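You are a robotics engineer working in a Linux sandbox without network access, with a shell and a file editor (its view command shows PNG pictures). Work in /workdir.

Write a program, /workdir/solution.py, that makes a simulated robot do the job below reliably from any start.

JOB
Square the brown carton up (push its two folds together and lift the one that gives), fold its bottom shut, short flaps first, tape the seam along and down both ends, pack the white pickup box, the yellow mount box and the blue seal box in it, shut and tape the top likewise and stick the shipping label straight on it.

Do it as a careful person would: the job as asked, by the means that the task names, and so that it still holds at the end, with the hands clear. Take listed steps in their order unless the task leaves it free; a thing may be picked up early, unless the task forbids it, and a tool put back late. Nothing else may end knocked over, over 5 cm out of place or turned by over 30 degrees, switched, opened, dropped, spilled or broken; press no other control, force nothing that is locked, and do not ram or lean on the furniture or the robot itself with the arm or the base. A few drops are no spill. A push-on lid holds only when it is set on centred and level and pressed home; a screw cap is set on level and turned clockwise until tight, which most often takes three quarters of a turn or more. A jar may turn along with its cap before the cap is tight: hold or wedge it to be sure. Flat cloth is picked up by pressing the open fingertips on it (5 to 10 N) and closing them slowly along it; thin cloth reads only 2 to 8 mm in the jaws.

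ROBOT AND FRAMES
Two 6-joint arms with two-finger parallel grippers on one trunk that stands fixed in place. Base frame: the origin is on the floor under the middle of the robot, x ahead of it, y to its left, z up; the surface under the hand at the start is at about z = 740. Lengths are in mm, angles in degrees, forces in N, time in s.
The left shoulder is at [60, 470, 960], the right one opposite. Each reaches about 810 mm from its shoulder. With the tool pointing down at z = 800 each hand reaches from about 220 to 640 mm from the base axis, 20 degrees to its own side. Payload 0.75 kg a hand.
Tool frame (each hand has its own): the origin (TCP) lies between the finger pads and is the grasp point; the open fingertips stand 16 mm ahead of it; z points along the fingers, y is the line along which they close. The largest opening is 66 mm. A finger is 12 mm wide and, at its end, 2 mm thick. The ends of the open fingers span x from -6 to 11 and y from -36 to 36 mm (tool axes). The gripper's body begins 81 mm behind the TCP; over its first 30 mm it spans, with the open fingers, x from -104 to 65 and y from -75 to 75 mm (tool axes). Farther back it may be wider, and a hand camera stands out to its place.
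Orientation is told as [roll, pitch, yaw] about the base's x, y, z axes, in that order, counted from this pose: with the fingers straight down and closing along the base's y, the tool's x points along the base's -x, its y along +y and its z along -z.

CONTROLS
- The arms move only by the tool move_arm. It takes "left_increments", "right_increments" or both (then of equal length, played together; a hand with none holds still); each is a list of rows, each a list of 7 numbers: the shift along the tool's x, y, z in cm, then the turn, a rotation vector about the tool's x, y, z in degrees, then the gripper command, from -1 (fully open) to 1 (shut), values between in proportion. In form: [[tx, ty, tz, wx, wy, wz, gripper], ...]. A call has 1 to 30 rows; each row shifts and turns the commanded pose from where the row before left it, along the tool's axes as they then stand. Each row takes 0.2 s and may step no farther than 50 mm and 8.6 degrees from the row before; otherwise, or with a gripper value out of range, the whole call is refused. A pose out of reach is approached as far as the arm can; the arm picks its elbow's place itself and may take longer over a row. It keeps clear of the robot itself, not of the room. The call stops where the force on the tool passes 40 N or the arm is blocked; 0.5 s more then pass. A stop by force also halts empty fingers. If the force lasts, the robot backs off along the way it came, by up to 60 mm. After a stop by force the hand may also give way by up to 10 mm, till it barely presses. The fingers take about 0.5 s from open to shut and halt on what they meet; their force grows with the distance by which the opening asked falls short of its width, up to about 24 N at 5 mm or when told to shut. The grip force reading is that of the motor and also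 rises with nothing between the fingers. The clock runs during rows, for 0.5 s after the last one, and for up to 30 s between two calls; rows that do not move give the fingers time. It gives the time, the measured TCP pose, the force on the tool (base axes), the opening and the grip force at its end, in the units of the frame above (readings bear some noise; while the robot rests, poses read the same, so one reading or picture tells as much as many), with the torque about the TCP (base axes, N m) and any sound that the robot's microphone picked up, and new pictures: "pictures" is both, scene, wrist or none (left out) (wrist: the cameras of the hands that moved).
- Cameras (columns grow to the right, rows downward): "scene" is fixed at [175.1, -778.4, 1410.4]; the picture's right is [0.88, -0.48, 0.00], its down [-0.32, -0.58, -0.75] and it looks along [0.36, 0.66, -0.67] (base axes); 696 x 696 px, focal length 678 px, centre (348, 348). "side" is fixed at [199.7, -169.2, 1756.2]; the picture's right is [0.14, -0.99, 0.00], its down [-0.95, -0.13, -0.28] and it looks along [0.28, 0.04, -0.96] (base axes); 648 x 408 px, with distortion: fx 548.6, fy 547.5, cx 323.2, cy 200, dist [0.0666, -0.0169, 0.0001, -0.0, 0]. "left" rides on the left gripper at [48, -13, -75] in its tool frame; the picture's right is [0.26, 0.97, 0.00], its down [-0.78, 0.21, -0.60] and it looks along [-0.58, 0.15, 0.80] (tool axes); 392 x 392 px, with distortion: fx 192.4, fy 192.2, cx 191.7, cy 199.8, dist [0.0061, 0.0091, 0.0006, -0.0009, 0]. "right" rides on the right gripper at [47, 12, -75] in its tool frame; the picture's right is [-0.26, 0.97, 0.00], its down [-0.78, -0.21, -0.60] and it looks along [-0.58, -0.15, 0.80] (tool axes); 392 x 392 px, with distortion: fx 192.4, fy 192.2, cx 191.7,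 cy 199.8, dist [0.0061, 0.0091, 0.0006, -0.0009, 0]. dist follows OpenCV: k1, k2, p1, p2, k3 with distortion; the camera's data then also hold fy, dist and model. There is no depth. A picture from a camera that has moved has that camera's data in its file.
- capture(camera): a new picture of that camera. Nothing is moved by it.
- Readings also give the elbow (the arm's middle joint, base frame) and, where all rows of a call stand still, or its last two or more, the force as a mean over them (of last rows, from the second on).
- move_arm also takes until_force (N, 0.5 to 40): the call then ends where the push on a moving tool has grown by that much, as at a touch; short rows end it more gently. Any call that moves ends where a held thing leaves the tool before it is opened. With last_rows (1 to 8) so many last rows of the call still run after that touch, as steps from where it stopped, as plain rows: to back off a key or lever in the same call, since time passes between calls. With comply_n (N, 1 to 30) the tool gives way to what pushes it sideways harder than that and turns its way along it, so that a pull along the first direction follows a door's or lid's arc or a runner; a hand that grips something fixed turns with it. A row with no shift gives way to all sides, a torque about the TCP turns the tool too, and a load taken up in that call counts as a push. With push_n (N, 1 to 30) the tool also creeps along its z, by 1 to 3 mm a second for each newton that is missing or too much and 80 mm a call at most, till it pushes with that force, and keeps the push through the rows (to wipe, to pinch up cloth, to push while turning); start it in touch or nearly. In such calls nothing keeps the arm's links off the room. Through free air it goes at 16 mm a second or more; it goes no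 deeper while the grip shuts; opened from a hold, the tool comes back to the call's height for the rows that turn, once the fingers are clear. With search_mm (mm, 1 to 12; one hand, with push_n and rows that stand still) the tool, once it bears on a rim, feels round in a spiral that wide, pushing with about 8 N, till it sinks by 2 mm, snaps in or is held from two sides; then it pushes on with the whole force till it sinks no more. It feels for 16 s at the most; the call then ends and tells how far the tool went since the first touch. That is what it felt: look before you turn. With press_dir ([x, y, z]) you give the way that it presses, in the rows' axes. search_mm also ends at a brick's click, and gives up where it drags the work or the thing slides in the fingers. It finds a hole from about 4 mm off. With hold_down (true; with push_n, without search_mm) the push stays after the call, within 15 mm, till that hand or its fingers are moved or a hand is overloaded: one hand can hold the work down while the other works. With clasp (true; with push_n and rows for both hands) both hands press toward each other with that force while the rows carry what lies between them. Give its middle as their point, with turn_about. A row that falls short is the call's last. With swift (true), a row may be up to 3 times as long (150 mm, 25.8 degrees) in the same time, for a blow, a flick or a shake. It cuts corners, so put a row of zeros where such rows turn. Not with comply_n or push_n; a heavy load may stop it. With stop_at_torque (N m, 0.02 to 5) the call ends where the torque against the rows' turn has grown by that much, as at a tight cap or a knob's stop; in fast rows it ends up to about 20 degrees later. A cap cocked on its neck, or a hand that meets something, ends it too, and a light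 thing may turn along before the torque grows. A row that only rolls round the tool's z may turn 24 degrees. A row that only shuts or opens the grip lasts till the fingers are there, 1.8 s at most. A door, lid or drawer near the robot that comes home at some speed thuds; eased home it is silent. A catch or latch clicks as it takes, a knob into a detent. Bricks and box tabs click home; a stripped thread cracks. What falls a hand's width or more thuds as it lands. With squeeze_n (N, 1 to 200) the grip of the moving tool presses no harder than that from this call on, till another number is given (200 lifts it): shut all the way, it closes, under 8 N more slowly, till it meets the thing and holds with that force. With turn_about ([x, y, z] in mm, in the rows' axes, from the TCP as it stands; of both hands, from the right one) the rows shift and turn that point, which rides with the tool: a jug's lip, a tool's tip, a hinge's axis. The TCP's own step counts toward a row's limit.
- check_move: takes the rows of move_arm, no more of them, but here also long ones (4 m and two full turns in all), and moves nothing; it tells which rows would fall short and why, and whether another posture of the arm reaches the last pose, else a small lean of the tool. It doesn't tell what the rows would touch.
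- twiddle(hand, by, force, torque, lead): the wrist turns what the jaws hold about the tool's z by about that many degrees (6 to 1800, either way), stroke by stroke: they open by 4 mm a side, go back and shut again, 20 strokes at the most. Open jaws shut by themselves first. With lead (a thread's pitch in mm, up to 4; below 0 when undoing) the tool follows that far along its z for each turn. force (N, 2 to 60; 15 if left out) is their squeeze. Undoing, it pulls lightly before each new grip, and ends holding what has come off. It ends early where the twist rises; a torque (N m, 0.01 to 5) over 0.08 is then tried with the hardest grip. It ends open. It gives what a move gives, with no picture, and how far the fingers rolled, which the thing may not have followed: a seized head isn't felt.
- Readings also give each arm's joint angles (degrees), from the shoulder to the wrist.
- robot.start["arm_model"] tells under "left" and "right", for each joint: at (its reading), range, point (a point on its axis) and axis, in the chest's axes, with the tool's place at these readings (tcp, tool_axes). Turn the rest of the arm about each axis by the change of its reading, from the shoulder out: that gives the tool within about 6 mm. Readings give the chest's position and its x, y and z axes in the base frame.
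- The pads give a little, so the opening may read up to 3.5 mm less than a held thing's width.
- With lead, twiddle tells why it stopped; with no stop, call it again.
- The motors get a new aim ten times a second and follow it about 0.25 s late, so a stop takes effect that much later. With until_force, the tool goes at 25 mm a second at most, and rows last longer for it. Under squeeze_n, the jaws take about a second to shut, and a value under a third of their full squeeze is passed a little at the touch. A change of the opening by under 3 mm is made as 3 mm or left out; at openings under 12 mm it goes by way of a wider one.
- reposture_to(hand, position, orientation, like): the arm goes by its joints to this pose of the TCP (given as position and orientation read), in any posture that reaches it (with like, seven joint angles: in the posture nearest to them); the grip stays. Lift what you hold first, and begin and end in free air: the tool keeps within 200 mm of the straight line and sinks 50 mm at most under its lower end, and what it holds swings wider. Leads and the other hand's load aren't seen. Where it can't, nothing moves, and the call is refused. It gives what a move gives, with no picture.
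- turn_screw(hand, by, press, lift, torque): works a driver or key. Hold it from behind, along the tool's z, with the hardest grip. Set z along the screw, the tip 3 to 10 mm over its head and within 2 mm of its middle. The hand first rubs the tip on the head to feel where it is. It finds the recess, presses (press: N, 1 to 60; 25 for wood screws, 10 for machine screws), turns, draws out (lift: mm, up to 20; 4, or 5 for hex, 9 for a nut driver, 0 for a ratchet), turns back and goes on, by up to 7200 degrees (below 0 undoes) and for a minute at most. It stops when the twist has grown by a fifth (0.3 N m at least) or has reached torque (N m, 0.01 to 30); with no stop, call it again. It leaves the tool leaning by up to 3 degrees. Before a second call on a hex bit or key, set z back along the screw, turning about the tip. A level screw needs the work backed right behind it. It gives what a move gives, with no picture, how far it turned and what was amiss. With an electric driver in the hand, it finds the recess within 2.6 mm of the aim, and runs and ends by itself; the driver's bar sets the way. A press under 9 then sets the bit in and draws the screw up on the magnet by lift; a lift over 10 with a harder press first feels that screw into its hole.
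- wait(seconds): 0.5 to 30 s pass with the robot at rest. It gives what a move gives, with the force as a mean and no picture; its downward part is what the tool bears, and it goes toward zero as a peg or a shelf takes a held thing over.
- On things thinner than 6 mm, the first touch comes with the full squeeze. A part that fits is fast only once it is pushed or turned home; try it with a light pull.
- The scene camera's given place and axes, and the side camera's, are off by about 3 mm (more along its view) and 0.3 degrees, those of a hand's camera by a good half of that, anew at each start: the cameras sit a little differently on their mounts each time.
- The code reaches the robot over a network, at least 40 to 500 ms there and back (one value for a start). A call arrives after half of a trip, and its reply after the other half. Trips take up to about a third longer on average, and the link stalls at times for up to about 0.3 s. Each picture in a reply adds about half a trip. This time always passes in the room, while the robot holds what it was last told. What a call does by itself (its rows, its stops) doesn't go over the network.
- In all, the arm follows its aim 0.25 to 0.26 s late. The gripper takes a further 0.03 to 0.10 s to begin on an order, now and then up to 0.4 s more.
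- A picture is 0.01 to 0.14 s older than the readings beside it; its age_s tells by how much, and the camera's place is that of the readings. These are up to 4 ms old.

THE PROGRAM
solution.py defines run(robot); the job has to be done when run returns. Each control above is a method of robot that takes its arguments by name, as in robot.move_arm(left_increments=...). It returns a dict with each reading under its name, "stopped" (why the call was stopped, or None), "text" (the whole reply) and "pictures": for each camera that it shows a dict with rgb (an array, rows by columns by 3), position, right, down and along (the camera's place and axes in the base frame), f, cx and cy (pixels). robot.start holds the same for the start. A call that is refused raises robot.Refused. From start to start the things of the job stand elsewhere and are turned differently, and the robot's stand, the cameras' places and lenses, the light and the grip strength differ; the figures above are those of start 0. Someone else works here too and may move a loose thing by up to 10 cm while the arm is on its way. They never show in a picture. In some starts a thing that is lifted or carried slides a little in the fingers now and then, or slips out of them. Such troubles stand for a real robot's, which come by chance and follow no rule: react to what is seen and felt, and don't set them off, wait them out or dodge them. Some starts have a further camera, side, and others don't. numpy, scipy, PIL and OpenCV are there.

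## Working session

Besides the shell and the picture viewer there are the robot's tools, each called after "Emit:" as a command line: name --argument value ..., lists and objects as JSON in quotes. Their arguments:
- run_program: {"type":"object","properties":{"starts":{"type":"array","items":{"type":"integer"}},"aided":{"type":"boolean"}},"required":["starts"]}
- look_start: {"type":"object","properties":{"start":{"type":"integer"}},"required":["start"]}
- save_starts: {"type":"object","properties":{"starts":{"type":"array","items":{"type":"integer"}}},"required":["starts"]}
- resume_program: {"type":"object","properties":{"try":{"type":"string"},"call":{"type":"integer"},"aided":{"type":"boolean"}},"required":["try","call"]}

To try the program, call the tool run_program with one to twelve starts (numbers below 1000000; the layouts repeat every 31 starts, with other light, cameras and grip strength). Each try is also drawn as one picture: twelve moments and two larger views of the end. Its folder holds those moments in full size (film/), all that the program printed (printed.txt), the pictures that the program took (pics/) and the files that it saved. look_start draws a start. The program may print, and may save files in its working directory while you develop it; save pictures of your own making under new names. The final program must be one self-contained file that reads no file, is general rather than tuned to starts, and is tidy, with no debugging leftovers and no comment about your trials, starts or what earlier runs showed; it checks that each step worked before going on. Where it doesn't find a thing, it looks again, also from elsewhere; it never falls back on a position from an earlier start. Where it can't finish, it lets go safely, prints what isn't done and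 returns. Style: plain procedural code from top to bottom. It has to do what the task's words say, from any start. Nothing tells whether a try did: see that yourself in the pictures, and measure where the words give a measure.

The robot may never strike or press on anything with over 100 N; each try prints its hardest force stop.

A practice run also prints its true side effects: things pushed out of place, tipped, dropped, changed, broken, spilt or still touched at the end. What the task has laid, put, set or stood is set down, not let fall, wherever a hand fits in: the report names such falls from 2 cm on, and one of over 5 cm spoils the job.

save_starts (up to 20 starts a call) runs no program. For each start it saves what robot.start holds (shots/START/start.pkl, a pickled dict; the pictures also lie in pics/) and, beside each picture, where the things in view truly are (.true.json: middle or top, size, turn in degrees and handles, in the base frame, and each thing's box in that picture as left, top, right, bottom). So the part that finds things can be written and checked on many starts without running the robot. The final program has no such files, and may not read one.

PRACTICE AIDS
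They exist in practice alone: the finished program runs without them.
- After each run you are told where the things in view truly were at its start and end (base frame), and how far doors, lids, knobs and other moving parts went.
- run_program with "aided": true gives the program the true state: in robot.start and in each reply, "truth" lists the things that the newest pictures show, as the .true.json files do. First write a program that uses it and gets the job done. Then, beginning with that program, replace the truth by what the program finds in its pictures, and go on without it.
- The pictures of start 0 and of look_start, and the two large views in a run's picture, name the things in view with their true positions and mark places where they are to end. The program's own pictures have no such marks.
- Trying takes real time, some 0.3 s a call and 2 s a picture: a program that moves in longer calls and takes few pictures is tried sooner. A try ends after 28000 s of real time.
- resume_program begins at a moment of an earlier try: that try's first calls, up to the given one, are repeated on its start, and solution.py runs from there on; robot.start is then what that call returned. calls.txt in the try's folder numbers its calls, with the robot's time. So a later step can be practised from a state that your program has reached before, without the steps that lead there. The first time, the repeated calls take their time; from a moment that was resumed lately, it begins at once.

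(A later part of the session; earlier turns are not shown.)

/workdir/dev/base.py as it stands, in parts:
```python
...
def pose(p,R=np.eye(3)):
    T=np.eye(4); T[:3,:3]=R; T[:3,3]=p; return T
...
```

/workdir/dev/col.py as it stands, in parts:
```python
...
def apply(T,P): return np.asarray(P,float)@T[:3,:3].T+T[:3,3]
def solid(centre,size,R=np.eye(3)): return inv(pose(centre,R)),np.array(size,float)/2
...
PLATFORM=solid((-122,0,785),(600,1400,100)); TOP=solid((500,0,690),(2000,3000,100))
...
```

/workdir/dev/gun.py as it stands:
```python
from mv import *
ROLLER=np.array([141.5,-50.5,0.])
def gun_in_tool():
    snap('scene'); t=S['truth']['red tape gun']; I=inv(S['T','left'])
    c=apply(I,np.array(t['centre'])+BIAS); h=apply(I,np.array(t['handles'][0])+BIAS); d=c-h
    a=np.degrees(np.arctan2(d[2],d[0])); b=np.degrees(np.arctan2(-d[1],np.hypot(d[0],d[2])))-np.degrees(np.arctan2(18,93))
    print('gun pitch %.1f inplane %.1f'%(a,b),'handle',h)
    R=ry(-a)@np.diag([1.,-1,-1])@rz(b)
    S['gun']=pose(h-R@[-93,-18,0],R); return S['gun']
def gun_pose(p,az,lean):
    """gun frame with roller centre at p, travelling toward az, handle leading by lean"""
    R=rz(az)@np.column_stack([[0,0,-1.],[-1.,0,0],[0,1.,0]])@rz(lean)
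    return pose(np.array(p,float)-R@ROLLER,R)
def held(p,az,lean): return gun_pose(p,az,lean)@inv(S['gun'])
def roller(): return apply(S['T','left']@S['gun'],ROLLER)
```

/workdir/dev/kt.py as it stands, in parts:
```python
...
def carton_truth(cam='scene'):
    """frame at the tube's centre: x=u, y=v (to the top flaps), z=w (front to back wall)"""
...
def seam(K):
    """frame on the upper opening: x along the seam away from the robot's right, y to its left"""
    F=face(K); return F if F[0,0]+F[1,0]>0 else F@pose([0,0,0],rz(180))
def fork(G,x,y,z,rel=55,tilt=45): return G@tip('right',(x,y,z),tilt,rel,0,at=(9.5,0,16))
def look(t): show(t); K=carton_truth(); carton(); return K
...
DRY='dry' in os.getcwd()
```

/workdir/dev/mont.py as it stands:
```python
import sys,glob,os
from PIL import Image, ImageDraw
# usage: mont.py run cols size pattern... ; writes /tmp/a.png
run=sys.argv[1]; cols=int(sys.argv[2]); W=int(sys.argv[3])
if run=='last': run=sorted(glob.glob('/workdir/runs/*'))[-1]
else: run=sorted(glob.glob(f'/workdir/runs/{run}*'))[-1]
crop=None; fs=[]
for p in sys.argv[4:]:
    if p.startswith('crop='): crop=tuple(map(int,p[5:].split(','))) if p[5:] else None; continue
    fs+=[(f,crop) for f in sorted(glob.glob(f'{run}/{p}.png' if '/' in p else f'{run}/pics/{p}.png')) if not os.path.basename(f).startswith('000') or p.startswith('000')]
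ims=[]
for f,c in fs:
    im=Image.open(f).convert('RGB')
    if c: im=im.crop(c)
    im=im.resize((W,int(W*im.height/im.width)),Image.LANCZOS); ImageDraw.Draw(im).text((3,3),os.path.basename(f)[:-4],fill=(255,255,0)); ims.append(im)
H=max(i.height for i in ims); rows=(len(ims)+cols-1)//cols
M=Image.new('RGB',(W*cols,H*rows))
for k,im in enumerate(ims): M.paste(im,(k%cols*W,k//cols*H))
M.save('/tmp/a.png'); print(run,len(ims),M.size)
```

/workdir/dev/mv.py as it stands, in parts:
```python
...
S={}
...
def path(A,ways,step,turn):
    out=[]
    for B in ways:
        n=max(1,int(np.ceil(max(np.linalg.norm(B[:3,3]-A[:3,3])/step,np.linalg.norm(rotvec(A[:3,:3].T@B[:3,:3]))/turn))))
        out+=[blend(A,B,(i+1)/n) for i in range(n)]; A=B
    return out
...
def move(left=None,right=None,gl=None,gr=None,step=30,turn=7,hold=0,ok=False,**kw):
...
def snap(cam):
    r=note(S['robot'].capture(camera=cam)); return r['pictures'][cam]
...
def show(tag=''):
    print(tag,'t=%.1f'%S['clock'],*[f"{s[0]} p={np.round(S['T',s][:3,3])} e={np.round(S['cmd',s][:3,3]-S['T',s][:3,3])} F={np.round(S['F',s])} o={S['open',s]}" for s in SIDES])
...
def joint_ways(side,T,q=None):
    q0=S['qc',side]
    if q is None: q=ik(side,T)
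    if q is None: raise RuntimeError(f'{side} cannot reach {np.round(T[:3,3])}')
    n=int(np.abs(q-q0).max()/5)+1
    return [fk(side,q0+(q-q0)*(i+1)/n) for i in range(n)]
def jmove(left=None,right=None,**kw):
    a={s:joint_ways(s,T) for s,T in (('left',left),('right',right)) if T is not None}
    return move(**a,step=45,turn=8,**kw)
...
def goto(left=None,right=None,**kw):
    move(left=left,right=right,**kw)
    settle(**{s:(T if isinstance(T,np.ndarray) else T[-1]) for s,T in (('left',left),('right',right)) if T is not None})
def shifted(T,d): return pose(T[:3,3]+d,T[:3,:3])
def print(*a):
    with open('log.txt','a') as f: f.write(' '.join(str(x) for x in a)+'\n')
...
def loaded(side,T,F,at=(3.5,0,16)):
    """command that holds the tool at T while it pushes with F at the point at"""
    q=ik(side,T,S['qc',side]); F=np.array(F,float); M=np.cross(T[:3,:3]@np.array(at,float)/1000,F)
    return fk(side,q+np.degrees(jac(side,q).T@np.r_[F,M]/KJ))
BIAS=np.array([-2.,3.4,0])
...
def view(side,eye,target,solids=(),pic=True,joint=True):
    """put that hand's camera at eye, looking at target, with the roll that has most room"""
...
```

View /tmp/a.png

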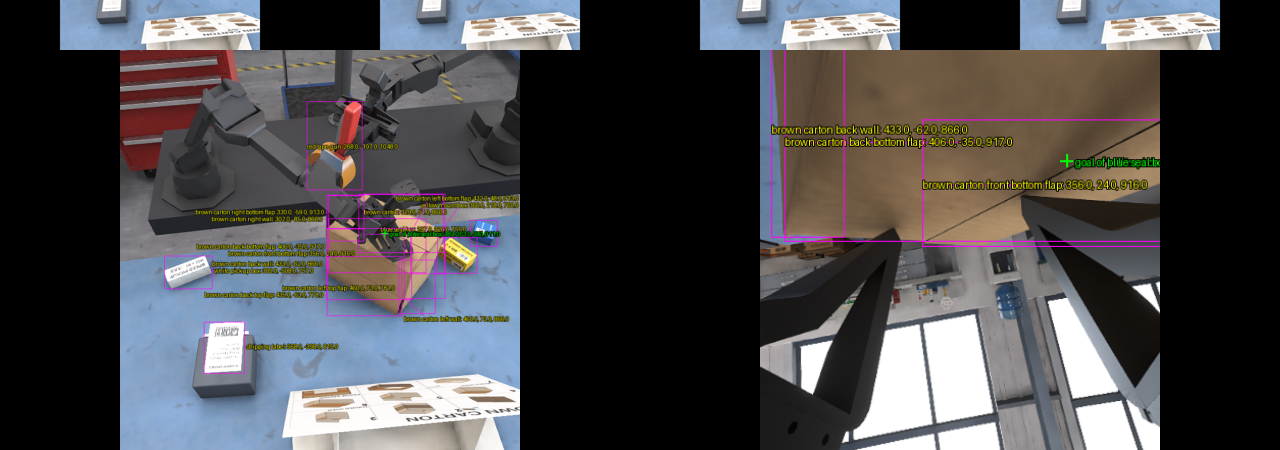

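```bash
cd /workdir; cat >> dev/gun.py <<'E'
class Run:
    """rolls the gun over the carton with the roller's lag fed back"""
    def __init__(s,G,dry): s.G=G; s.az=np.degrees(np.arctan2(G[1,0],G[0,0])); s.lag=np.array([0,0,14.]); s.dry=dry
    def H(s,p,lean,F=(0,0,0)): return loaded('left',held(apply(s.G,np.array(p,float)+s.lag),s.az,lean),s.G[:3,:3]@np.array(F,float),at=apply(S['gun'],ROLLER))
    def at(s): return apply(inv(s.G),roller())
    def go(s,ways,free=(1,1,1),tag='',gain=.8,**k):
        move(left=[s.H(*w) for w in ways],**{'step':8,'turn':4,**k})
        if s.dry: return
        if tag: gun_in_tool()
        e=np.array(ways[-1][0],float)-s.at(); s.lag+=gain*e*np.array(free)
        Gn=inv(s.G)@S['T','left']@S['gun']; lean=np.degrees(np.arctan2(-Gn[0,0],-Gn[2,0])); cant=np.degrees(np.arcsin(Gn[2,2])); yaw=np.degrees(np.arctan2(-Gn[0,2],Gn[1,2]))
        print(tag,'roller',s.at(),'lean %.0f cant %.0f yaw %.0f'%(lean,cant,yaw),'lag',s.lag,'F',s.G[:3,:3].T@S['F','left'],'t=%.1f'%S['clock'])
E
tail -4 runs/051_start10/calls.txt
cat > solution.py <<'E'
import sys; sys.path.insert(0,'/workdir/dev')
from kt import *
S['resume']='051'
@guard
def run(robot):
    G=seam(carton_truth()) if not DRY else pose([380,-2,916.8],rz(45))
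    S['gun']=pose([0,0,0],ry(-14)@np.diag([1.,-1,-1]))@pose([52,20,0])
    if not DRY: gun_in_tool()
    g=Run(G,DRY); g.lag=np.array([0,-8,30.])
    g.go([((-125.5,0,0),0,(3,0,0))],(0,1,1),'wall')
    g.go([((-122,0,12),0,(2,0,-2))],(0,1,1),'edge')
    g.go([((-100,0,15.5),0,(0,0,-10))],(1,1,0),'top')
    g.go([((-70,0,15.5),0,(0,0,-12))],(1,1,0),'top'); look('top')
    move(right=shifted(S['cmd','right'],[0,0,50])); move(right=shifted(S['cmd','right'],[40,-150,30])); look('off')
    g.go([((-20,0,15.5),0,(0,0,-12))],(1,1,0),'top'); look('top')
    g.go([((30,0,15.5),0,(0,0,-12))],(1,1,0),'top'); look('top')
    view('right',apply(G,(-120,-190,110)),apply(G,(-40,0,0)))
E
python3 dev/dry.py 051 -1
```

```text
183 272.4 s capture
184 272.4 s capture
185 272.5 s capture
186 272.6 s capture
DRY ok 20 s
```

Emit:
resume_program --try "051_start10" --call 186 --aided true

```text
start 10: the program ran to its end; ended at 292 s after 22 calls; force stops 0; side effects: pack gun is still touched; picture: runs/052_start10/film.png
truly, at the start (base frame, mm): white pickup box middle [309.0, -508.0, 757.0], turned -71.0 degrees; brown carton inside top [344.0, -109.0, 818.0], turned -87.0 degrees; yellow mount box middle [366.0, 218.0, 760.0], turned 34.0 degrees; blue seal box middle [341.0, 96.0, 755.0], turned -35.0 degrees; shipping label middle [568.0, -398.0, 815.0], turned -95.0 degrees; brown carton left bottom flap middle [302.0, -76.0, 748.0], turned to 0.0 degrees (shut 90.0, open 0.0); brown carton left wall middle [387.0, -72.0, 748.0], turned to 2.0 degrees (shut 90.0, open 0.0); brown carton front bottom flap middle [300.0, -111.0, 742.0], turned to 0.0 degrees (shut 90.0, open 0.0); brown carton left top flap middle [471.0, -67.0, 748.0], turned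 to 0.0 degrees (shut 90.0, open 0.0); brown carton front top flap middle [477.0, -102.0, 742.0], turned to 0.0 degrees (shut 90.0, open 0.0); brown carton back wall middle [396.0, -256.0, 751.0], turned to 178.0 degrees (shut 90.0, open 0.0); brown carton back bottom flap middle [307.0, -261.0, 751.0], turned to 0.0 degrees (shut 90.0, open 0.0); brown carton back top flap middle [484.0, -252.0, 751.0], turned to 0.0 degrees (shut 90.0, open 0.0); label feeder middle [594.0, -400.0, 777.0], turned -95.0 degrees; red tape gun middle [549.0, 230.0, 769.0], turned -78.0 degrees
truly, at the end (base frame, mm): brown carton middle [333.0, 47.0, 866.0], turned -135.0 degrees; white pickup box middle [309.0, -508.0, 757.0], turned -71.0 degrees; brown carton inside top [387.0, -7.0, 911.0], turned -135.0 degrees; yellow mount box middle [366.0, 218.0, 760.0], turned 34.0 degrees; blue seal box middle [297.0, 326.0, 755.0], turned -35.0 degrees; shipping label middle [568.0, -398.0, 815.0], turned -95.0 degrees; red tape gun middle [367.0, -22.0, 1073.0], turned -141.0 degrees; brown carton back bottom flap middle [410.0, -39.0, 917.0], turned to 90.3 degrees (shut 90.0, open 0.0); brown carton right bottom flap middle [334.0, -63.0, 913.0], turned to 90.0 degrees (shut 90.0, open 0.0); brown carton back wall middle [437.0, -66.0, 866.0], turned to 92.6 degrees (shut 90.0, open 0.0); brown carton right wall middle [306.0, -89.0, 866.0], turned to 87.4 degrees (shut 90.0, open 0.0); brown carton front bottom flap middle [360.0, 20.0, 917.0], turned to 90.3 degrees (shut 90.0, open 0.0); brown carton left bottom flap middle [436.0, 44.0, 913.0], turned to 90.0 degrees (shut 90.0, open 0.0); brown carton back top flap middle [436.0, -65.0, 778.0], turned to 1.7 degrees (shut 90.0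, open 0.0); brown carton right top flap middle [306.0, -89.0, 781.0], turned to -0.0 degrees (shut 90.0, open 0.0); brown carton left wall middle [464.0, 70.0, 866.0], turned to 87.4 degrees (shut 90.0, open 0.0)
truly, parts that move: brown carton left bottom flap turns from 90 (shut) to 0 (open) degrees: 0 at the start, 0 to 90 on the way, 90 at the end; brown carton left wall turns from 90 (shut) to 0 (open) degrees: 2 at the start, 2 to 87.4 on the way, 87.4 at the end; brown carton front bottom flap turns from 90 (shut) to 0 (open) degrees: 0 at the start, 0 to 90.3 on the way, 90.3 at the end; brown carton left top flap turns from 90 (shut) to 0 (open) degrees: 0 at the start, 0 to 1.3 on the way, 1.3 at the end; brown carton front top flap turns from 90 (shut) to 0 (open) degrees: 0 at the start, 0 to 0 on the way, 0 at the end; brown carton back wall turns from 90 (shut) to 0 (open) degrees: 178 at the start, 92.6 to 178 on the way, 92.6 at the end; brown carton back bottom flap turns from 90 (shut) to 0 (open) degrees: 0 at the start, 0 to 90.3 on the way, 90.3 at the end; brown carton back top flap turns from 90 (shut) to 0 (open) degrees: 0 at the start, -2.3 to 1.7 on the way, 1.7 at the end
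```

```bash
cd /workdir; dev/l 250 | grep -v '^K\|^gun'; python3 dev/mont.py last 3 440 '*right' crop=250,150,650,550 $(ls runs/052_start10/pics | grep scene.png | tail -6 | sed 's/.png//' | sed -n '1p;2p;3p;4p;6p')
```

```text
/workdir/runs/052_start10
wall roller [-77.9 -11.1  26.3] lean -10 cant 0 yaw 0 lag [0.  0.9 8.9] F [ 9.  10.9 -6.4] t=274.8
edge roller [-89.7  -7.8  14.8] lean -7 cant -0 yaw -0 lag [0.  7.2 6.7] F [ -8.6 -10.5   2.2] t=275.8
top roller [-86.4   4.   14.7] lean -5 cant -0 yaw -1 lag [-10.9   4.    6.7] F [-5.5 -7.9  8.6] t=277.1
top roller [-87.    4.1  14.4] lean -1 cant -0 yaw -1 lag [2.7 0.7 6.7] F [-4.8 -6.  11.3] t=278.4
top t=278.4 l p=[ 294.  -93. 1124.] e=[  6.   3. -19.] F=[ 1. -8. 11.] o=21.7 r p=[432.  22. 936.] e=[ -9.  -3. -29.] F=[ 1. -1. 16.] o=65.9
 carton [329.0, 51.0, 866.0] -135.0 90 bB=90.3 fB=90.3 lB=90.0 rB=90.0 bT=-2.3 lT=1.3 lW=87.4 rW=87.4 back [433.0, -62.0, 866.0]
off t=281.3 l p=[ 294.  -92. 1124.] e=[  6.   3. -19.] F=[ 0. -6. 10.] o=21.7 r p=[ 466. -132.  978.] e=[-2.  0.  9.] F=[14.  8. -1.] o=65.9
 carton [329.0, 51.0, 866.0] -135.0 90 bB=90.3 fB=90.3 lB=90.0 rB=90.0 bT=-1.9 lT=1.3 lW=87.4 rW=87.4 back [433.0, -62.0, 866.0]
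top roller [-28.5   1.3  14.6] lean 1 cant 0 yaw -1 lag [ 9.5 -0.3  6.7] F [-3.7 -2.8  8.9] t=283.9
top t=283.9 l p=[ 340.  -51. 1125.] e=[  8.   4. -19.] F=[-1. -5.  9.] o=21.7 r p=[ 465. -131.  978.] e=[-1.  0.  9.] F=[13.  6. -1.] o=65.9
 carton [333.0, 47.0, 866.0] -135.0 90 bB=90.3 fB=90.3 lB=90.0 rB=90.0 bT=1.6 lT=1.3 lW=87.4 rW=87.4 back [437.0, -66.0, 866.0]
top roller [25.3 -1.  14.2] lean 1 cant 0 yaw -1 lag [13.2  0.5  6.7] F [-3.9 -3.6  8.3] t=286.3
top t=286.3 l p=[ 381.  -11. 1125.] e=[  7.   5. -19.] F=[-0. -5.  8.] o=21.7 r p=[ 465. -131.  978.] e=[-1.  0.  9.] F=[12.  6. -2.] o=65.9
 carton [333.0, 47.0, 866.0] -135.0 90 bB=90.3 fB=90.3 lB=90.0 rB=90.0 bT=1.7 lT=1.3 lW=87.4 rW=87.4 back [437.0, -66.0, 866.0]
/workdir/runs/052_start10 7 (1320, 1320)
```

View /tmp/a.png

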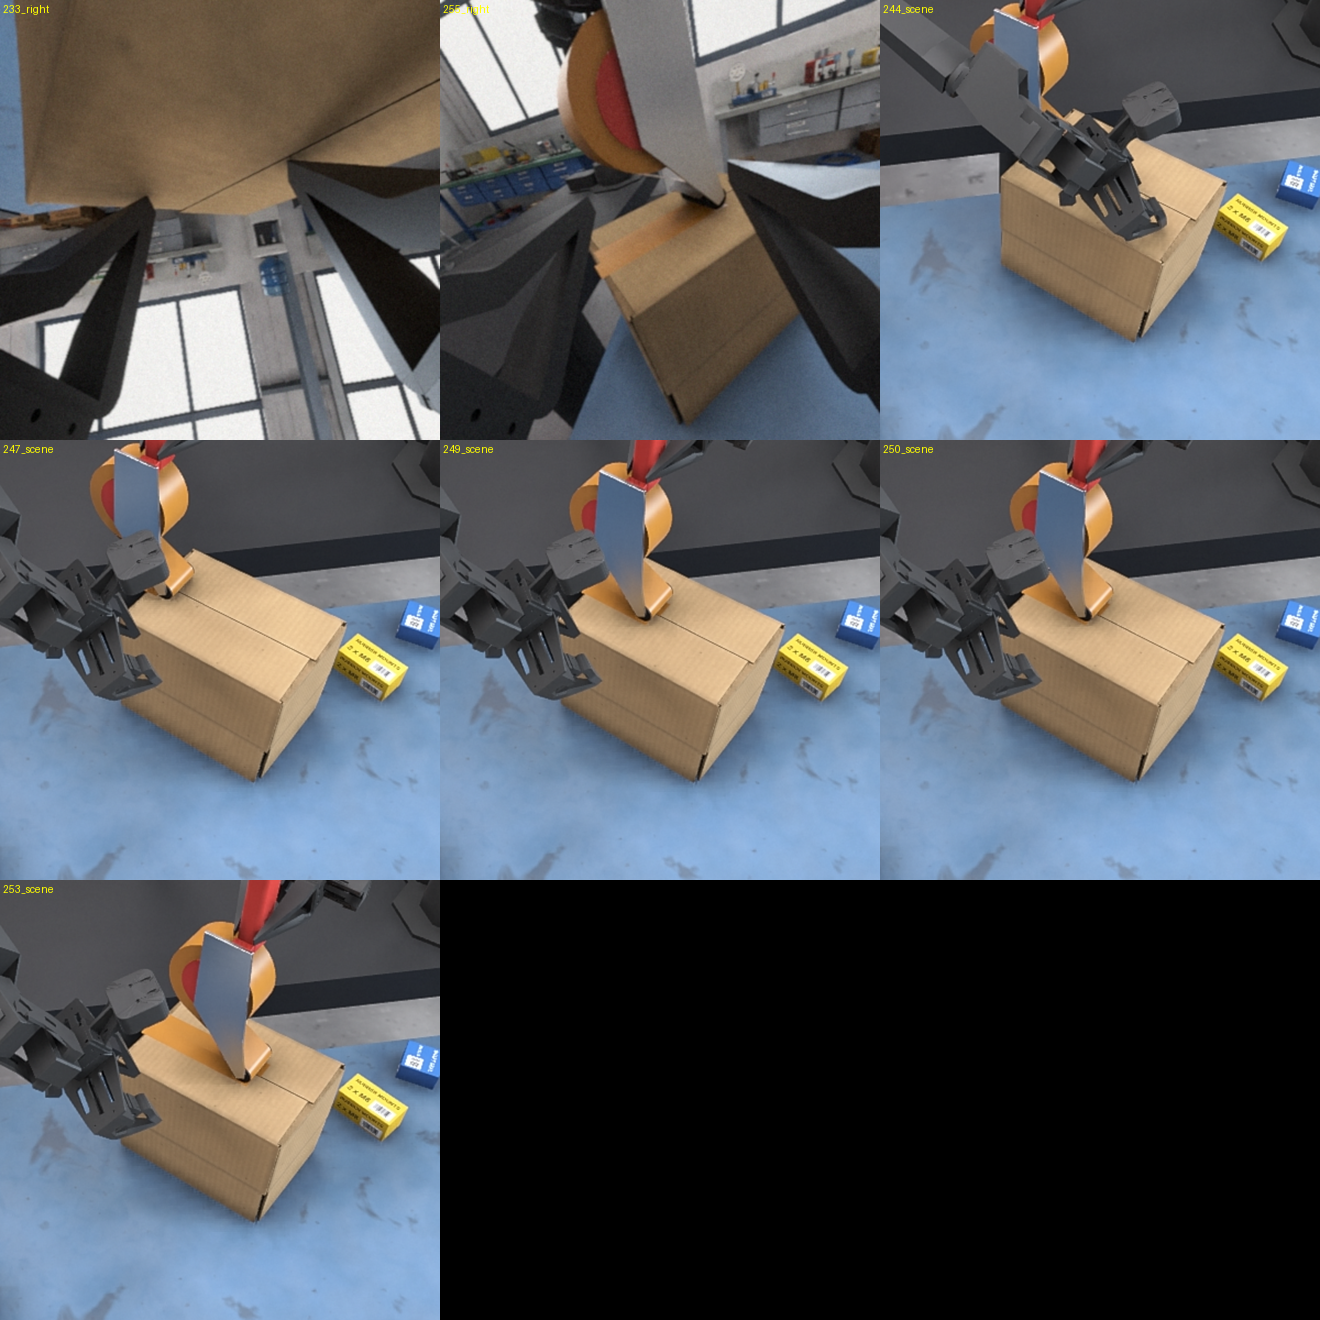

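```bash
cd /workdir; tail -3 runs/052_start10/calls.txt
cat > solution.py <<'E'
import sys; sys.path.insert(0,'/workdir/dev')
from kt import *
S['resume']='052'
@guard
def run(robot):
    G=seam(carton_truth()) if not DRY else pose([384,-6,916.8],rz(45))
    S['gun']=pose([0,0,0],ry(-14)@np.diag([1.,-1,-1]))@pose([52,20,0])
    if not DRY: gun_in_tool()
    g=Run(G,DRY); g.lag=np.array([13,0,7.])
    g.go([((80,0,15.5),40,(0,0,-10))],(1,1,0),'top')
    jmove(right=fork(G,-50,-20,60,30,40)); goto(right=fork(G,-50,-20,20,30,40)); move(right=loaded('right',fork(G,-50,-20,3.5,30,40),[0,0,-16]),step=8); look('press')
    g.go([((108,0,15.5),60,(0,0,-8))],(1,1,0),'top')
    g.go([((120,0,12),65,(-1,0,-5))],(0,1,0),'edge')
    g.go([((125.5,0,0),70,(-3,0,-2))],(0,1,1),'edge')
    g.go([((125.5,0,-20),70,(-4,0,0))],(0,1,1),'wall')
    g.go([((125.5,0,-45),70,(-4,0,0))],(0,1,1),'wall'); look('wall')
    for l in (55,40,25):
        g.go([((125.5,0,-45),l,(-4,0,0))],(0,1,1),'cut'); look('cut')
    g.go([((165,0,-45),25,(0,0,0))],(0,1,1),'away'); look('away')
E
python3 dev/dry.py 052 -1
```

```text
206 286.4 s capture
207 292.2 s move_arm
208 292.3 s capture
DRY ok 36 s
```

Emit:
resume_program --try "052_start10" --call 208 --aided true

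```text
start 10: the program ran to its end; ended at 295 s after 4 calls; force stops 0; side effects: pack gun is still touched; picture: runs/053_start10/film.png
truly, at the start (base frame, mm): white pickup box middle [309.0, -508.0, 757.0], turned -71.0 degrees; brown carton inside top [344.0, -109.0, 818.0], turned -87.0 degrees; yellow mount box middle [366.0, 218.0, 760.0], turned 34.0 degrees; blue seal box middle [341.0, 96.0, 755.0], turned -35.0 degrees; shipping label middle [568.0, -398.0, 815.0], turned -95.0 degrees; brown carton left bottom flap middle [302.0, -76.0, 748.0], turned to 0.0 degrees (shut 90.0, open 0.0); brown carton left wall middle [387.0, -72.0, 748.0], turned to 2.0 degrees (shut 90.0, open 0.0); brown carton front bottom flap middle [300.0, -111.0, 742.0], turned to 0.0 degrees (shut 90.0, open 0.0); brown carton left top flap middle [471.0, -67.0, 748.0], turned to 0.0 degrees (shut 90.0, open 0.0); brown carton front top flap middle [477.0, -102.0, 742.0], turned to 0.0 degrees (shut 90.0, open 0.0); brown carton back wall middle [396.0, -256.0, 751.0], turned to 178.0 degrees (shut 90.0, open 0.0); brown carton back bottom flap middle [307.0, -261.0, 751.0], turned to 0.0 degrees (shut 90.0, open 0.0); brown carton back top flap middle [484.0, -252.0, 751.0], turned to 0.0 degrees (shut 90.0, open 0.0); label feeder middle [594.0, -400.0, 777.0], turned -95.0 degrees; red tape gun middle [549.0, 230.0, 769.0], turned -78.0 degrees
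truly, at the end (base frame, mm): brown carton middle [334.0, 46.0, 866.0], turned -135.0 degrees; white pickup box middle [309.0, -508.0, 757.0], turned -71.0 degrees; brown carton inside top [388.0, -8.0, 911.0], turned -135.0 degrees; yellow mount box middle [366.0, 218.0, 760.0], turned 34.0 degrees; blue seal box middle [297.0, 326.0, 755.0], turned -35.0 degrees; shipping label middle [568.0, -398.0, 815.0], turned -95.0 degrees; red tape gun middle [405.0, 12.0, 1081.0], turned -135.0 degrees; brown carton right bottom flap middle [335.0, -64.0, 913.0], turned to 90.0 degrees (shut 90.0, open 0.0); brown carton back bottom flap middle [411.0, -40.0, 917.0], turned to 90.3 degrees (shut 90.0, open 0.0); brown carton back wall middle [438.0, -67.0, 866.0], turned to 92.6 degrees (shut 90.0, open 0.0); brown carton right wall middle [307.0, -90.0, 866.0], turned to 87.4 degrees (shut 90.0, open 0.0); brown carton front bottom flap middle [361.0, 19.0, 917.0], turned to 90.3 degrees (shut 90.0, open 0.0); brown carton left bottom flap middle [437.0, 43.0, 913.0], turned to 90.0 degrees (shut 90.0, open 0.0); brown carton back top flap middle [437.0, -66.0, 778.0], turned to 2.8 degrees (shut 90.0, open 0.0); brown carton right top flap middle [307.0, -90.0, 781.0], turned to -0.0 degrees (shut 90.0, open 0.0); brown carton left wall middle [465.0, 69.0, 866.0], turned to 87.4 degrees (shut 90.0, open 0.0)
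truly, parts that move: brown carton left bottom flap turns from 90 (shut) to 0 (open) degrees: 0 at the start, 0 to 90 on the way, 90 at the end; brown carton left wall turns from 90 (shut) to 0 (open) degrees: 2 at the start, 2 to 87.4 on the way, 87.4 at the end; brown carton front bottom flap turns from 90 (shut) to 0 (open) degrees: 0 at the start, 0 to 90.3 on the way, 90.3 at the end; brown carton left top flap turns from 90 (shut) to 0 (open) degrees: 0 at the start, 0 to 1.3 on the way, 1.3 at the end; brown carton front top flap turns from 90 (shut) to 0 (open) degrees: 0 at the start, 0 to 0 on the way, 0 at the end; brown carton back wall turns from 90 (shut) to 0 (open) degrees: 178 at the start, 92.6 to 178 on the way, 92.6 at the end; brown carton back bottom flap turns from 90 (shut) to 0 (open) degrees: 0 at the start, 0 to 90.3 on the way, 90.3 at the end; brown carton back top flap turns from 90 (shut) to 0 (open) degrees: 0 at the start, -2.3 to 2.8 on the way, 2.8 at the end
```

```bash
cd /workdir; dev/l 250 | grep -v '^K'; python3 dev/mont.py last 3 440 crop=330,170,696,536 $(ls runs/053_start10/pics | grep scene.png | tail -16 | sed 's/.png//' | sed -n '1p;3p;4p;5p;7p;9p;11p;13p;16p'); grep -i "sound\|heard" -r runs/053_start10/*.txt | head
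```

```text
/workdir/runs/053_start10
gun pitch 17.7 inplane -1.6 handle [-37.2   1.2 -17.7]
STOP left row 9 (row 9: the arm can't take that pose from this posture; short by 7.0 mm and 1.0 degrees)
halt t=295.0 l p=[ 432.   36. 1127.] e=[0. 0. 0.] F=[-2. -3. 11.] o=21.7 r p=[ 400. -144.  993.] e=[-0. -1. -4.] F=[2. 1. 3.] o=65.9
/workdir/runs/053_start10 2 (1320, 440)
```

View /tmp/a.png

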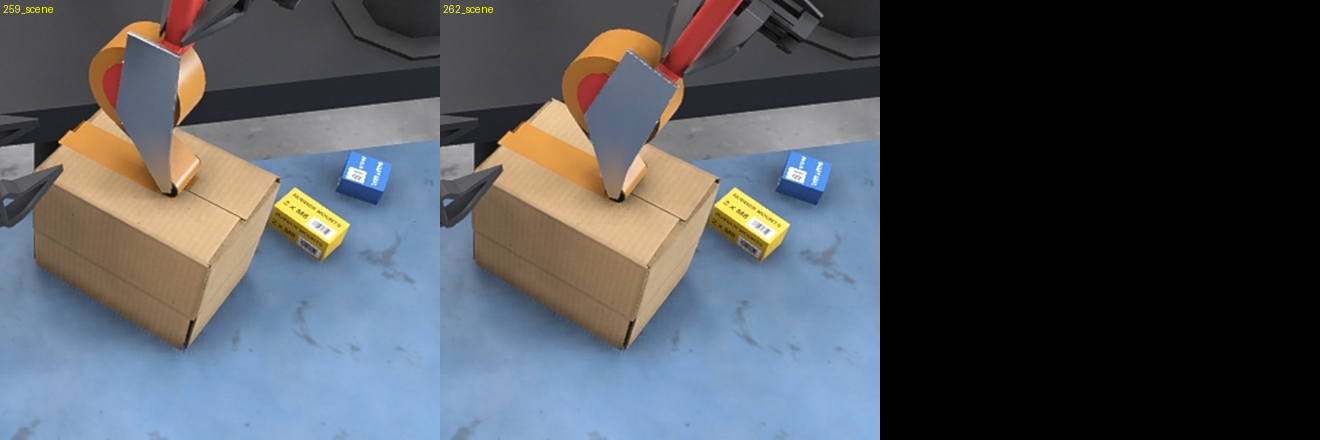

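```bash
cd /workdir; tail -2 runs/053_start10/calls.txt; python3 - <<'E'
s=open('solution.py').read()
s=s.replace("S['resume']='052'","S['resume']='053'")
s=s.replace("    g.go([((80,0,15.5),40,(0,0,-10))],(1,1,0),'top')\n","""    print(S['q','left']); S['gun']=pose([0,0,0],ry(-22))@S['gun']
    move(left=joint_ways('left',g.H((58,0,15.5),20,(0,0,-6))),step=5,turn=2); print(S['q','left']); look('tilted')
    if not DRY: gun_in_tool()
    g.go([((80,0,15.5),40,(0,0,-10))],(1,1,0),'top')
""")
s+="""    move(left=shifted(S['cmd','left'],[30,120,120])); move(right=shifted(S['cmd','right'],[0,-40,90]))
    view('right',apply(G,(-260,-90,60)),apply(G,(-110,0,-30))); look('end')
"""
open('solution.py','w').write(s)
E
python3 dev/dry.py 053 -1; grep '^\[' /tmp/dry/log.txt
```

```text
211 295.0 s move_arm
212 295.0 s capture
DRY ok 49 s
[ 49.6   5.5  98.5 -23.6   1.6  42.1]
[ 39.2   9.8  82.4  27.   37.7 -10.6]
```

Emit:
resume_program --try "053_start10" --call 212 --aided true

```text
start 10: the program ran to its end; ended at 320 s after 18 calls; force stops 0; side effects: pack carton front bottom is still touched; pack gun is still touched; picture: runs/054_start10/film.png
truly, at the start (base frame, mm): white pickup box middle [309.0, -508.0, 757.0], turned -71.0 degrees; brown carton inside top [344.0, -109.0, 818.0], turned -87.0 degrees; yellow mount box middle [366.0, 218.0, 760.0], turned 34.0 degrees; blue seal box middle [341.0, 96.0, 755.0], turned -35.0 degrees; shipping label middle [568.0, -398.0, 815.0], turned -95.0 degrees; brown carton left bottom flap middle [302.0, -76.0, 748.0], turned to 0.0 degrees (shut 90.0, open 0.0); brown carton left wall middle [387.0, -72.0, 748.0], turned to 2.0 degrees (shut 90.0, open 0.0); brown carton front bottom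 flap middle [300.0, -111.0, 742.0], turned to 0.0 degrees (shut 90.0, open 0.0); brown carton left top flap middle [471.0, -67.0, 748.0], turned to 0.0 degrees (shut 90.0, open 0.0); brown carton front top flap middle [477.0, -102.0, 742.0], turned to 0.0 degrees (shut 90.0, open 0.0); brown carton back wall middle [396.0, -256.0, 751.0], turned to 178.0 degrees (shut 90.0, open 0.0); brown carton back bottom flap middle [307.0, -261.0, 751.0], turned to 0.0 degrees (shut 90.0, open 0.0); brown carton back top flap middle [484.0, -252.0, 751.0], turned to 0.0 degrees (shut 90.0, open 0.0); label feeder middle [594.0, -400.0, 777.0], turned -95.0 degrees; red tape gun middle [549.0, 230.0, 769.0], turned -78.0 degrees
truly, at the end (base frame, mm): brown carton middle [445.0, 33.0, 866.0], turned -154.0 degrees; white pickup box middle [309.0, -508.0, 757.0], turned -71.0 degrees; brown carton inside top [479.0, -36.0, 911.0], turned -154.0 degrees; yellow mount box middle [366.0, 218.0, 760.0], turned 34.0 degrees; blue seal box middle [297.0, 326.0, 755.0], turned -35.0 degrees; shipping label middle [568.0, -398.0, 815.0], turned -95.0 degrees; brown carton right bottom flap middle [410.0, -71.0, 913.0], turned to 90.0 degrees (shut 90.0, open 0.0); brown carton right wall middle [375.0, -87.0, 866.0], turned to 87.4 degrees (shut 90.0, open 0.0); red tape gun middle [547.0, 119.0, 992.0], turned -150.0 degrees; brown carton front bottom flap middle [462.0, -2.0, 917.0], turned to 90.3 degrees (shut 90.0, open 0.0); brown carton back bottom flap middle [490.0, -74.0, 917.0], turned to 90.3 degrees (shut 90.0, open 0.0); brown carton right top flap middle [375.0, -86.0, 781.0], turned to -0.0 degrees (shut 90.0, open 0.0); brown carton back wall middle [506.0, -108.0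, 866.0], turned to 92.6 degrees (shut 90.0, open 0.0); brown carton left bottom flap middle [542.0, -4.0, 913.0], turned to 90.0 degrees (shut 90.0, open 0.0); brown carton left wall middle [577.0, 11.0, 866.0], turned to 87.4 degrees (shut 90.0, open 0.0); brown carton back top flap middle [505.0, -106.0, 778.0], turned to 3.9 degrees (shut 90.0, open 0.0)
truly, parts that move: brown carton left bottom flap turns from 90 (shut) to 0 (open) degrees: 0 at the start, 0 to 90 on the way, 90 at the end; brown carton left wall turns from 90 (shut) to 0 (open) degrees: 2 at the start, 2 to 87.4 on the way, 87.4 at the end; brown carton front bottom flap turns from 90 (shut) to 0 (open) degrees: 0 at the start, 0 to 90.3 on the way, 90.3 at the end; brown carton left top flap turns from 90 (shut) to 0 (open) degrees: 0 at the start, 0 to 0 on the way, 0 at the end; brown carton front top flap turns from 90 (shut) to 0 (open) degrees: 0 at the start, 0 to 0 on the way, 0 at the end; brown carton back wall turns from 90 (shut) to 0 (open) degrees: 178 at the start, 92.6 to 178 on the way, 92.6 at the end; brown carton back bottom flap turns from 90 (shut) to 0 (open) degrees: 0 at the start, 0 to 90.3 on the way, 90.3 at the end; brown carton back top flap turns from 90 (shut) to 0 (open) degrees: 0 at the start, 0 to 3.9 on the way, 3.9 at the end
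```

```bash
cd /workdir; dev/l 230 | grep -v '^K\|^ carton'; python3 dev/mont.py last 3 440 '*right' crop=330,170,696,536 $(ls runs/054_start10/pics | grep scene.png | tail -21 | sed 's/.png//' | sed -n '3p;6p;9p;12p;14p;16p;18p;21p')
```

```text
/workdir/runs/054_start10
gun pitch 15.7 inplane -0.1 handle [-35.3  -0.4 -16.4]
[ 49.6   5.5  98.5 -23.1   1.6  41.7]
[39.3 13.7 79.  21.2 43.  -8.8]
tilted t=300.2 l p=[ 469.   72. 1090.] e=[-3. -7. 32.] F=[-10.   7.  -8.] o=21.7 r p=[ 399. -145.  992.] e=[0. 1. 1.] F=[ 2. -0.  3.] o=65.9
gun pitch -5.2 inplane -0.7 handle [-46.2   2.2  -1.2]
gun pitch -5.0 inplane -0.4 handle [-47.4   0.7   3.2]
top roller [129.1  21.2 -34. ] lean 30 cant 8 yaw -0 lag [-26.3 -17.    7. ] F [0.6 0.4 0.8] t=303.3
press t=316.0 l p=[ 524.  128. 1057.] e=[-4. -8. 28.] F=[-1.  1. -1.] o=21.7 r p=[360. -61. 935.] e=[ -3.  -5. -22.] F=[-6. -6. 19.] o=65.5
gun pitch -10.0 inplane -1.7 handle [-47.1  -1.4   6.6]
top roller [119.5  28.2 -47.1] lean 48 cant 11 yaw -4 lag [-35.5 -39.5   7. ] F [-3.7 10.5 -0.5] t=318.2
gun pitch -18.3 inplane -1.6 handle [-47.7  -1.1  14. ]
edge roller [119.2  14.7 -40.9] lean 57 cant 13 yaw -8 lag [-35.5 -51.3   7. ] F [-0.1 12.9 -1.5] t=319.7
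ERROR [('run', 17), ('go', 22), ('move', 54)] RuntimeError('left cannot reach [ 584.  124. 1023.] [  33.7   28.2  100.5  181.1   42.7 -113.6]')
/workdir/runs/054_start10 3 (1320, 440)
```

View /tmp/a.png

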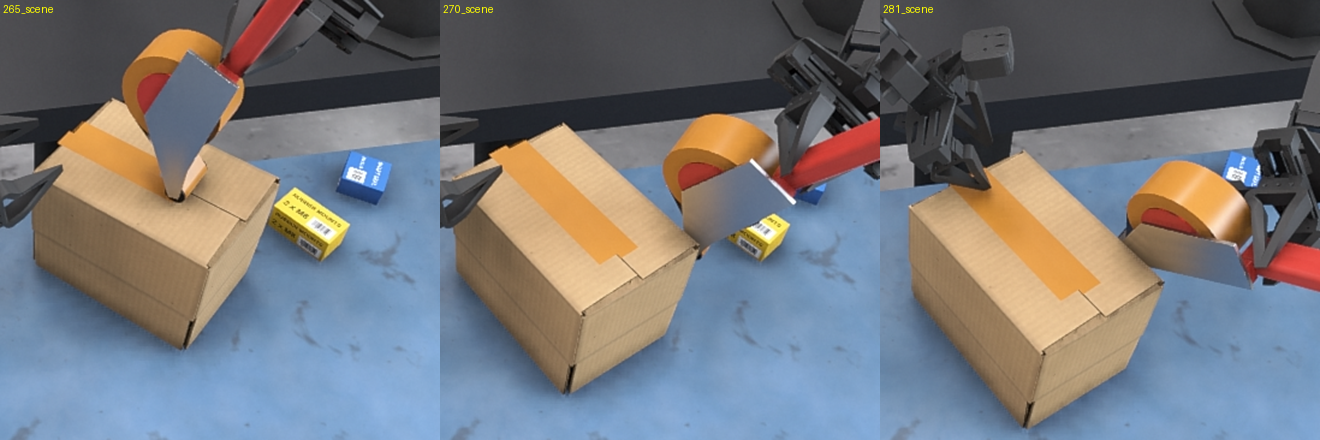

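```bash
cd /workdir; python3 - <<'E'
import pickle
L=pickle.load(open('runs/054_start10/log.pkl','rb'))
keys={}
for l in L:
    for k in l['r']: keys[k]=keys.get(k,0)+1
print(keys)
for l in L:
    for k,v in l['r'].items():
        if keys[k]<40 and k!='truth': print(round(l['r']['clock'],1),k,str(v)[:150])
print([t['name'] for t in L[-1]['r'].get('truth',[])])
E
sed -n '148,160p' runs/050_start10/calls.txt; grep held runs/050_start10/log.txt | cut -c1-30
```

```text
{'stopped': 153, 'text': 153, 'clock': 153, 'left_position': 153, 'left_orientation': 153, 'left_force': 153, 'left_torque': 153, 'left_opening': 153, 'left_gripper_force': 153, 'left_joint angles': 153, 'left_elbow': 153, 'right_position': 153, 'right_orientation': 153, 'right_force': 153, 'right_torque': 153, 'right_opening': 153, 'right_gripper_force': 153, 'right_joint angles': 153, 'right_elbow': 153, "left joints allow a turn about the tool's z of": 119, 'chest position': 153, 'chest axes': 153, 'truth': 153, 'left_mean force': 8, 'right_mean force': 8, "right joints allow a turn about the tool's z of": 93, 'stops so far': 113, 'stopped in row 6 (right hand)': 1, 'stopped in row 6 (left hand)': 1, 'stopped in row 9 (left hand)': 1, 'heard': 6, 'left hand out of reach, approached as far as the arm can': 1}
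8.0 left_mean force [1.07, -1.42, 3.44]
8.0 right_mean force [2.21, 0.93, 0.98]
14.3 left_mean force [-0.32, 0.3, 4.13]
14.3 right_mean force [1.56, 0.59, 0.59]
86.9 stopped in row 6 (right hand) the force on the tool passed its limit at 40 N (the readings are from after the stop); the commanded pose is now the measured one
116.9 left_mean force [-0.31, 3.22, 1.85]
116.9 right_mean force [-1.76, -4.0, 2.21]
123.8 left_mean force [-1.52, 1.65, 1.05]
123.8 right_mean force [0.5, 0.89, 2.15]
130.2 left_mean force [-10.83, 10.37, -2.88]
130.2 right_mean force [-12.03, -10.34, -3.31]
156.0 stopped in row 6 (left hand) the arm was blocked (hand on something outside); the commanded pose is now the measured one
158.4 stopped in row 9 (left hand) the arm was blocked (hand on something outside); the commanded pose is now the measured one
188.9 left_mean force [3.35, -7.91, 1.53]
188.9 right_mean force [5.63, 2.47, 0.93]
205.3 left_mean force [1.51, -3.45, 0.21]
205.3 right_mean force [6.97, 2.92, 17.28]
242.9 left_mean force [-5.5, 2.55, 2.34]
242.9 right_mean force [-0.62, -2.13, 16.02]
267.9 heard rip
272.3 heard rip
274.8 heard rip
283.9 heard rip, rip
286.3 heard rip, rip
295.0 left hand out of reach, approached as far as the arm can row 9 (row 9: the arm can't take that pose from this posture; short by 7.0 mm and 1.0 degrees)
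300.2 heard rip, snap
['brown carton', 'white pickup box', 'brown carton inside', 'yellow mount box', 'blue seal box', 'shipping label', 'brown carton right bottom flap', 'brown carton right wall', 'red tape gun', 'brown carton front bottom flap', 'brown carton back bottom flap', 'brown carton right top flap', 'brown carton back wall', 'brown carton left bottom flap', 'brown carton left wall', 'brown carton back top flap']
148 224.5 s move_arm
149 224.6 s capture
150 226.2 s move_arm
151 227.5 s move_arm
152 227.6 s capture
153 228.8 s move_arm
154 235.3 s move_arm
155 236.3 s move_arm
156 238.1 s move_arm
157 238.8 s move_arm
158 239.6 s move_arm
159 241.1 s move_arm
160 242.9 s move_arm
held t=227.5 l p=[299.  44. 98
```

```bash
cd /workdir
python3 - <<'E'
s=open('/workdir/dev/gun.py').read()
s=s.replace("        move(left=[s.H(*w) for w in ways],**{'step':8,'turn':4,**k})","        r=move(left=[s.H(*w) for w in ways],**{'step':8,'turn':4,**k})")
s=s.replace("'t=%.1f'%S['clock'])\n","'t=%.1f'%S['clock'],'pv %.1f'%S['pv'],'q5 %.0f'%S['q','left'][4],r.get('heard',''))\n")
s=s.replace("    print('gun pitch %.1f inplane %.1f'%(a,b),'handle',h)\n","    S['pv']=a\n    if say: print('gun pitch %.1f inplane %.1f'%(a,b),'handle',h)\n").replace("def gun_in_tool():","def gun_in_tool(say=True):").replace("if tag: gun_in_tool()","if tag: gun_in_tool(False)")
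open('/workdir/dev/gun.py','w').write(s)
E
cat > solution.py <<'E'
import sys; sys.path.insert(0,'/workdir/dev')
from kt import *
S['resume']='050'
@guard
def run(robot):
    G=seam(carton_truth()) if not DRY else pose([380,-2,916.8],rz(45)); PV=40
    def gun():
        if not DRY: gun_in_tool()
    Gn=pose(np.array([549.,230,769])+BIAS,rz(-78)); grip=pose([0,0,0],ry(-PV)@np.diag([1.,-1,-1]))@pose([48,20,5]); T=Gn@inv(grip); back=lambda d:T@pose([0,0,-d])
    move(left=shifted(S['cmd','left'],[0,80,40]),gl=-1); jmove(left=shifted(back(50),[0,0,150])); goto(left=shifted(T,[0,0,50])); goto(left=T,step=12); show('at'); snap('left')
    move(gl=1,hold=3); gun(); move(left=shifted(T,[0,0,60]),step=10); gun(); S['gun']=grip
    move(left=shifted(T,[-60,0,300]),step=20); gun(); snap('left')
    S['solids']=[solid(G[:3,3]-[0,0,88],(228,158,184),G[:3,:3]),PLATFORM]
    g=Run(G,DRY)
    move(left=joint_ways('left',g.H((-80,190,50),0)),step=20,turn=5); gun(); snap('left')
    g.go([((-175,110,40),0),((-165,0,10),0)],tag='over',step=20,turn=5); g.go([((-140,0,-50),0)],tag='beside',step=15); S['solids']=None
    g.go([((-128,0,-50),0)],tag='near')
    g.go([((-125.5,0,-50),0,(3,0,0))],(0,1,1),'wall')
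    for z in (-30,-15,-3): g.go([((-125.5,0,z),0,(2.5,0,0))],(0,1,1),'wall')
    g.go([((-122,0,10),0,(1.5,0,0))],(0,1,.5),'edge')
    g.go([((-113,0,15.5),0,(2,0,-1))],(0,1,0),'edge')
    g.go([((-95,0,15.5),5,(2,0,-8))],(0,1,0),'top')
    g.go([((-80,0,15.5),10,(2,0,-12))],(1,1,0),'top'); look('top')
    move(right=shifted(S['cmd','right'],[0,0,50])); move(right=shifted(S['cmd','right'],[0,-150,30]))
    g.go([((-20,0,15.5),25,(2,0,-12))],(1,1,0),'top'); g.go([((40,0,15.5),40,(2,0,-12))],(1,1,0),'top'); g.go([((80,0,15.5),50,(2,0,-12))],(1,1,0),'top')
    jmove(right=fork(G,-50,-20,60,30,40)); goto(right=fork(G,-50,-20,20,30,40)); move(right=loaded('right',fork(G,-50,-20,3.5,30,40),[0,0,-16]),step=8); look('press')
E
python3 dev/dry.py 050 227.5
```

```text
line [12] platform 256 arms 21 gun 999
line [15] platform 272 arms 11 gun 26
line [23] platform 286 arms 7 gun 999
line [24] platform 239 arms 4 gun 999
line [24] platform 251 arms 8 gun 999
DRY ok 69 s
```

```bash
cd /workdir; sed -i 's/((-95,0,15.5),5,(2,0,-8))/((-100,0,15.5),0,(1,0,-8))/; s/((-80,0,15.5),10,(2,0,-12))/((-90,0,15.5),0,(1,0,-12))/; s/((-165,0,10),0)\],tag/((-160,0,-5),0)],tag/; s/((-175,110,40),0)/((-165,110,10),0)/' solution.py; python3 dev/dry.py 050 227.5
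```

```text
line [12] platform 256 arms 21 gun 999
line [15] platform 272 arms 11 gun 26
DRY ok 69 s
```

Emit:
resume_program --try "050_start10" --call 152 --aided true

```text
start 10: the program ran to its end; ended at 293 s after 59 calls; force stops 0; side effects: pack gun is still touched; picture: runs/055_start10/film.png
truly, at the start (base frame, mm): white pickup box middle [309.0, -508.0, 757.0], turned -71.0 degrees; brown carton inside top [344.0, -109.0, 818.0], turned -87.0 degrees; yellow mount box middle [366.0, 218.0, 760.0], turned 34.0 degrees; blue seal box middle [341.0, 96.0, 755.0], turned -35.0 degrees; shipping label middle [568.0, -398.0, 815.0], turned -95.0 degrees; brown carton left bottom flap middle [302.0, -76.0, 748.0], turned to 0.0 degrees (shut 90.0, open 0.0); brown carton left wall middle [387.0, -72.0, 748.0], turned to 2.0 degrees (shut 90.0, open 0.0); brown carton front bottom flap middle [300.0, -111.0, 742.0], turned to 0.0 degrees (shut 90.0, open 0.0); brown carton left top flap middle [471.0, -67.0, 748.0], turned to 0.0 degrees (shut 90.0, open 0.0); brown carton front top flap middle [477.0, -102.0, 742.0], turned to 0.0 degrees (shut 90.0, open 0.0); brown carton back wall middle [396.0, -256.0, 751.0], turned to 178.0 degrees (shut 90.0, open 0.0); brown carton back bottom flap middle [307.0, -261.0, 751.0], turned to 0.0 degrees (shut 90.0, open 0.0); brown carton back top flap middle [484.0, -252.0, 751.0], turned to 0.0 degrees (shut 90.0, open 0.0); label feeder middle [594.0, -400.0, 777.0], turned -95.0 degrees; red tape gun middle [549.0, 230.0, 769.0], turned -78.0 degrees
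truly, at the end (base frame, mm): brown carton middle [562.0, 3.0, 866.0], turned 177.0 degrees; white pickup box middle [309.0, -508.0, 757.0], turned -71.0 degrees; brown carton inside top [558.0, -73.0, 911.0], turned 177.0 degrees; yellow mount box middle [366.0, 218.0, 760.0], turned 34.0 degrees; blue seal box middle [297.0, 326.0, 755.0], turned -35.0 degrees; shipping label middle [568.0, -398.0, 815.0], turned -95.0 degrees; red tape gun middle [477.0, 89.0, 1039.0], turned -138.0 degrees; brown carton right wall middle [443.0, -67.0, 866.0], turned to 87.4 degrees (shut 90.0, open 0.0); brown carton right bottom flap middle [481.0, -71.0, 914.0], turned to 88.7 degrees (shut 90.0, open 0.0); brown carton right top flap middle [443.0, -67.0, 782.0], turned to -0.0 degrees (shut 90.0, open 0.0); brown carton front bottom flap middle [561.0, -27.0, 940.0], turned to 52.8 degrees (shut 90.0, open 0.0); brown carton back bottom flap middle [549.0, -120.0, 941.0], turned to 51.8 degrees (shut 90.0, open 0.0); brown carton back wall middle [547.0, -150.0, 866.0], turned to 92.6 degrees (shut 90.0, open 0.0); brown carton back top flap middle [547.0, -149.0, 778.0], turned to 0.2 degrees (shut 90.0, open 0.0); brown carton front top flap middle [562.0, 3.0, 778.0], turned to 0.5 degrees (shut 90.0, open 0.0); brown carton left bottom flap middle [629.0, -76.0, 914.0], turned to 88.8 degrees (shut 90.0, open 0.0)
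truly, parts that move: brown carton left bottom flap turns from 90 (shut) to 0 (open) degrees: 0 at the start, 0 to 90 on the way, 88.8 at the end; brown carton left wall turns from 90 (shut) to 0 (open) degrees: 2 at the start, 2 to 87.5 on the way, 87.4 at the end; brown carton front bottom flap turns from 90 (shut) to 0 (open) degrees: 0 at the start, -1.1 to 90.3 on the way, 52.8 at the end; brown carton left top flap turns from 90 (shut) to 0 (open) degrees: 0 at the start, 0 to 1.3 on the way, 1.3 at the end; brown carton front top flap turns from 90 (shut) to 0 (open) degrees: 0 at the start, 0 to 0.5 on the way, 0.5 at the end; brown carton back wall turns from 90 (shut) to 0 (open) degrees: 178 at the start, 92.5 to 178 on the way, 92.6 at the end; brown carton back bottom flap turns from 90 (shut) to 0 (open) degrees: 0 at the start, 0 to 90.3 on the way, 51.8 at the end; brown carton back top flap turns from 90 (shut) to 0 (open) degrees: 0 at the start, -2.1 to 0.2 on the way, 0.2 at the end
```

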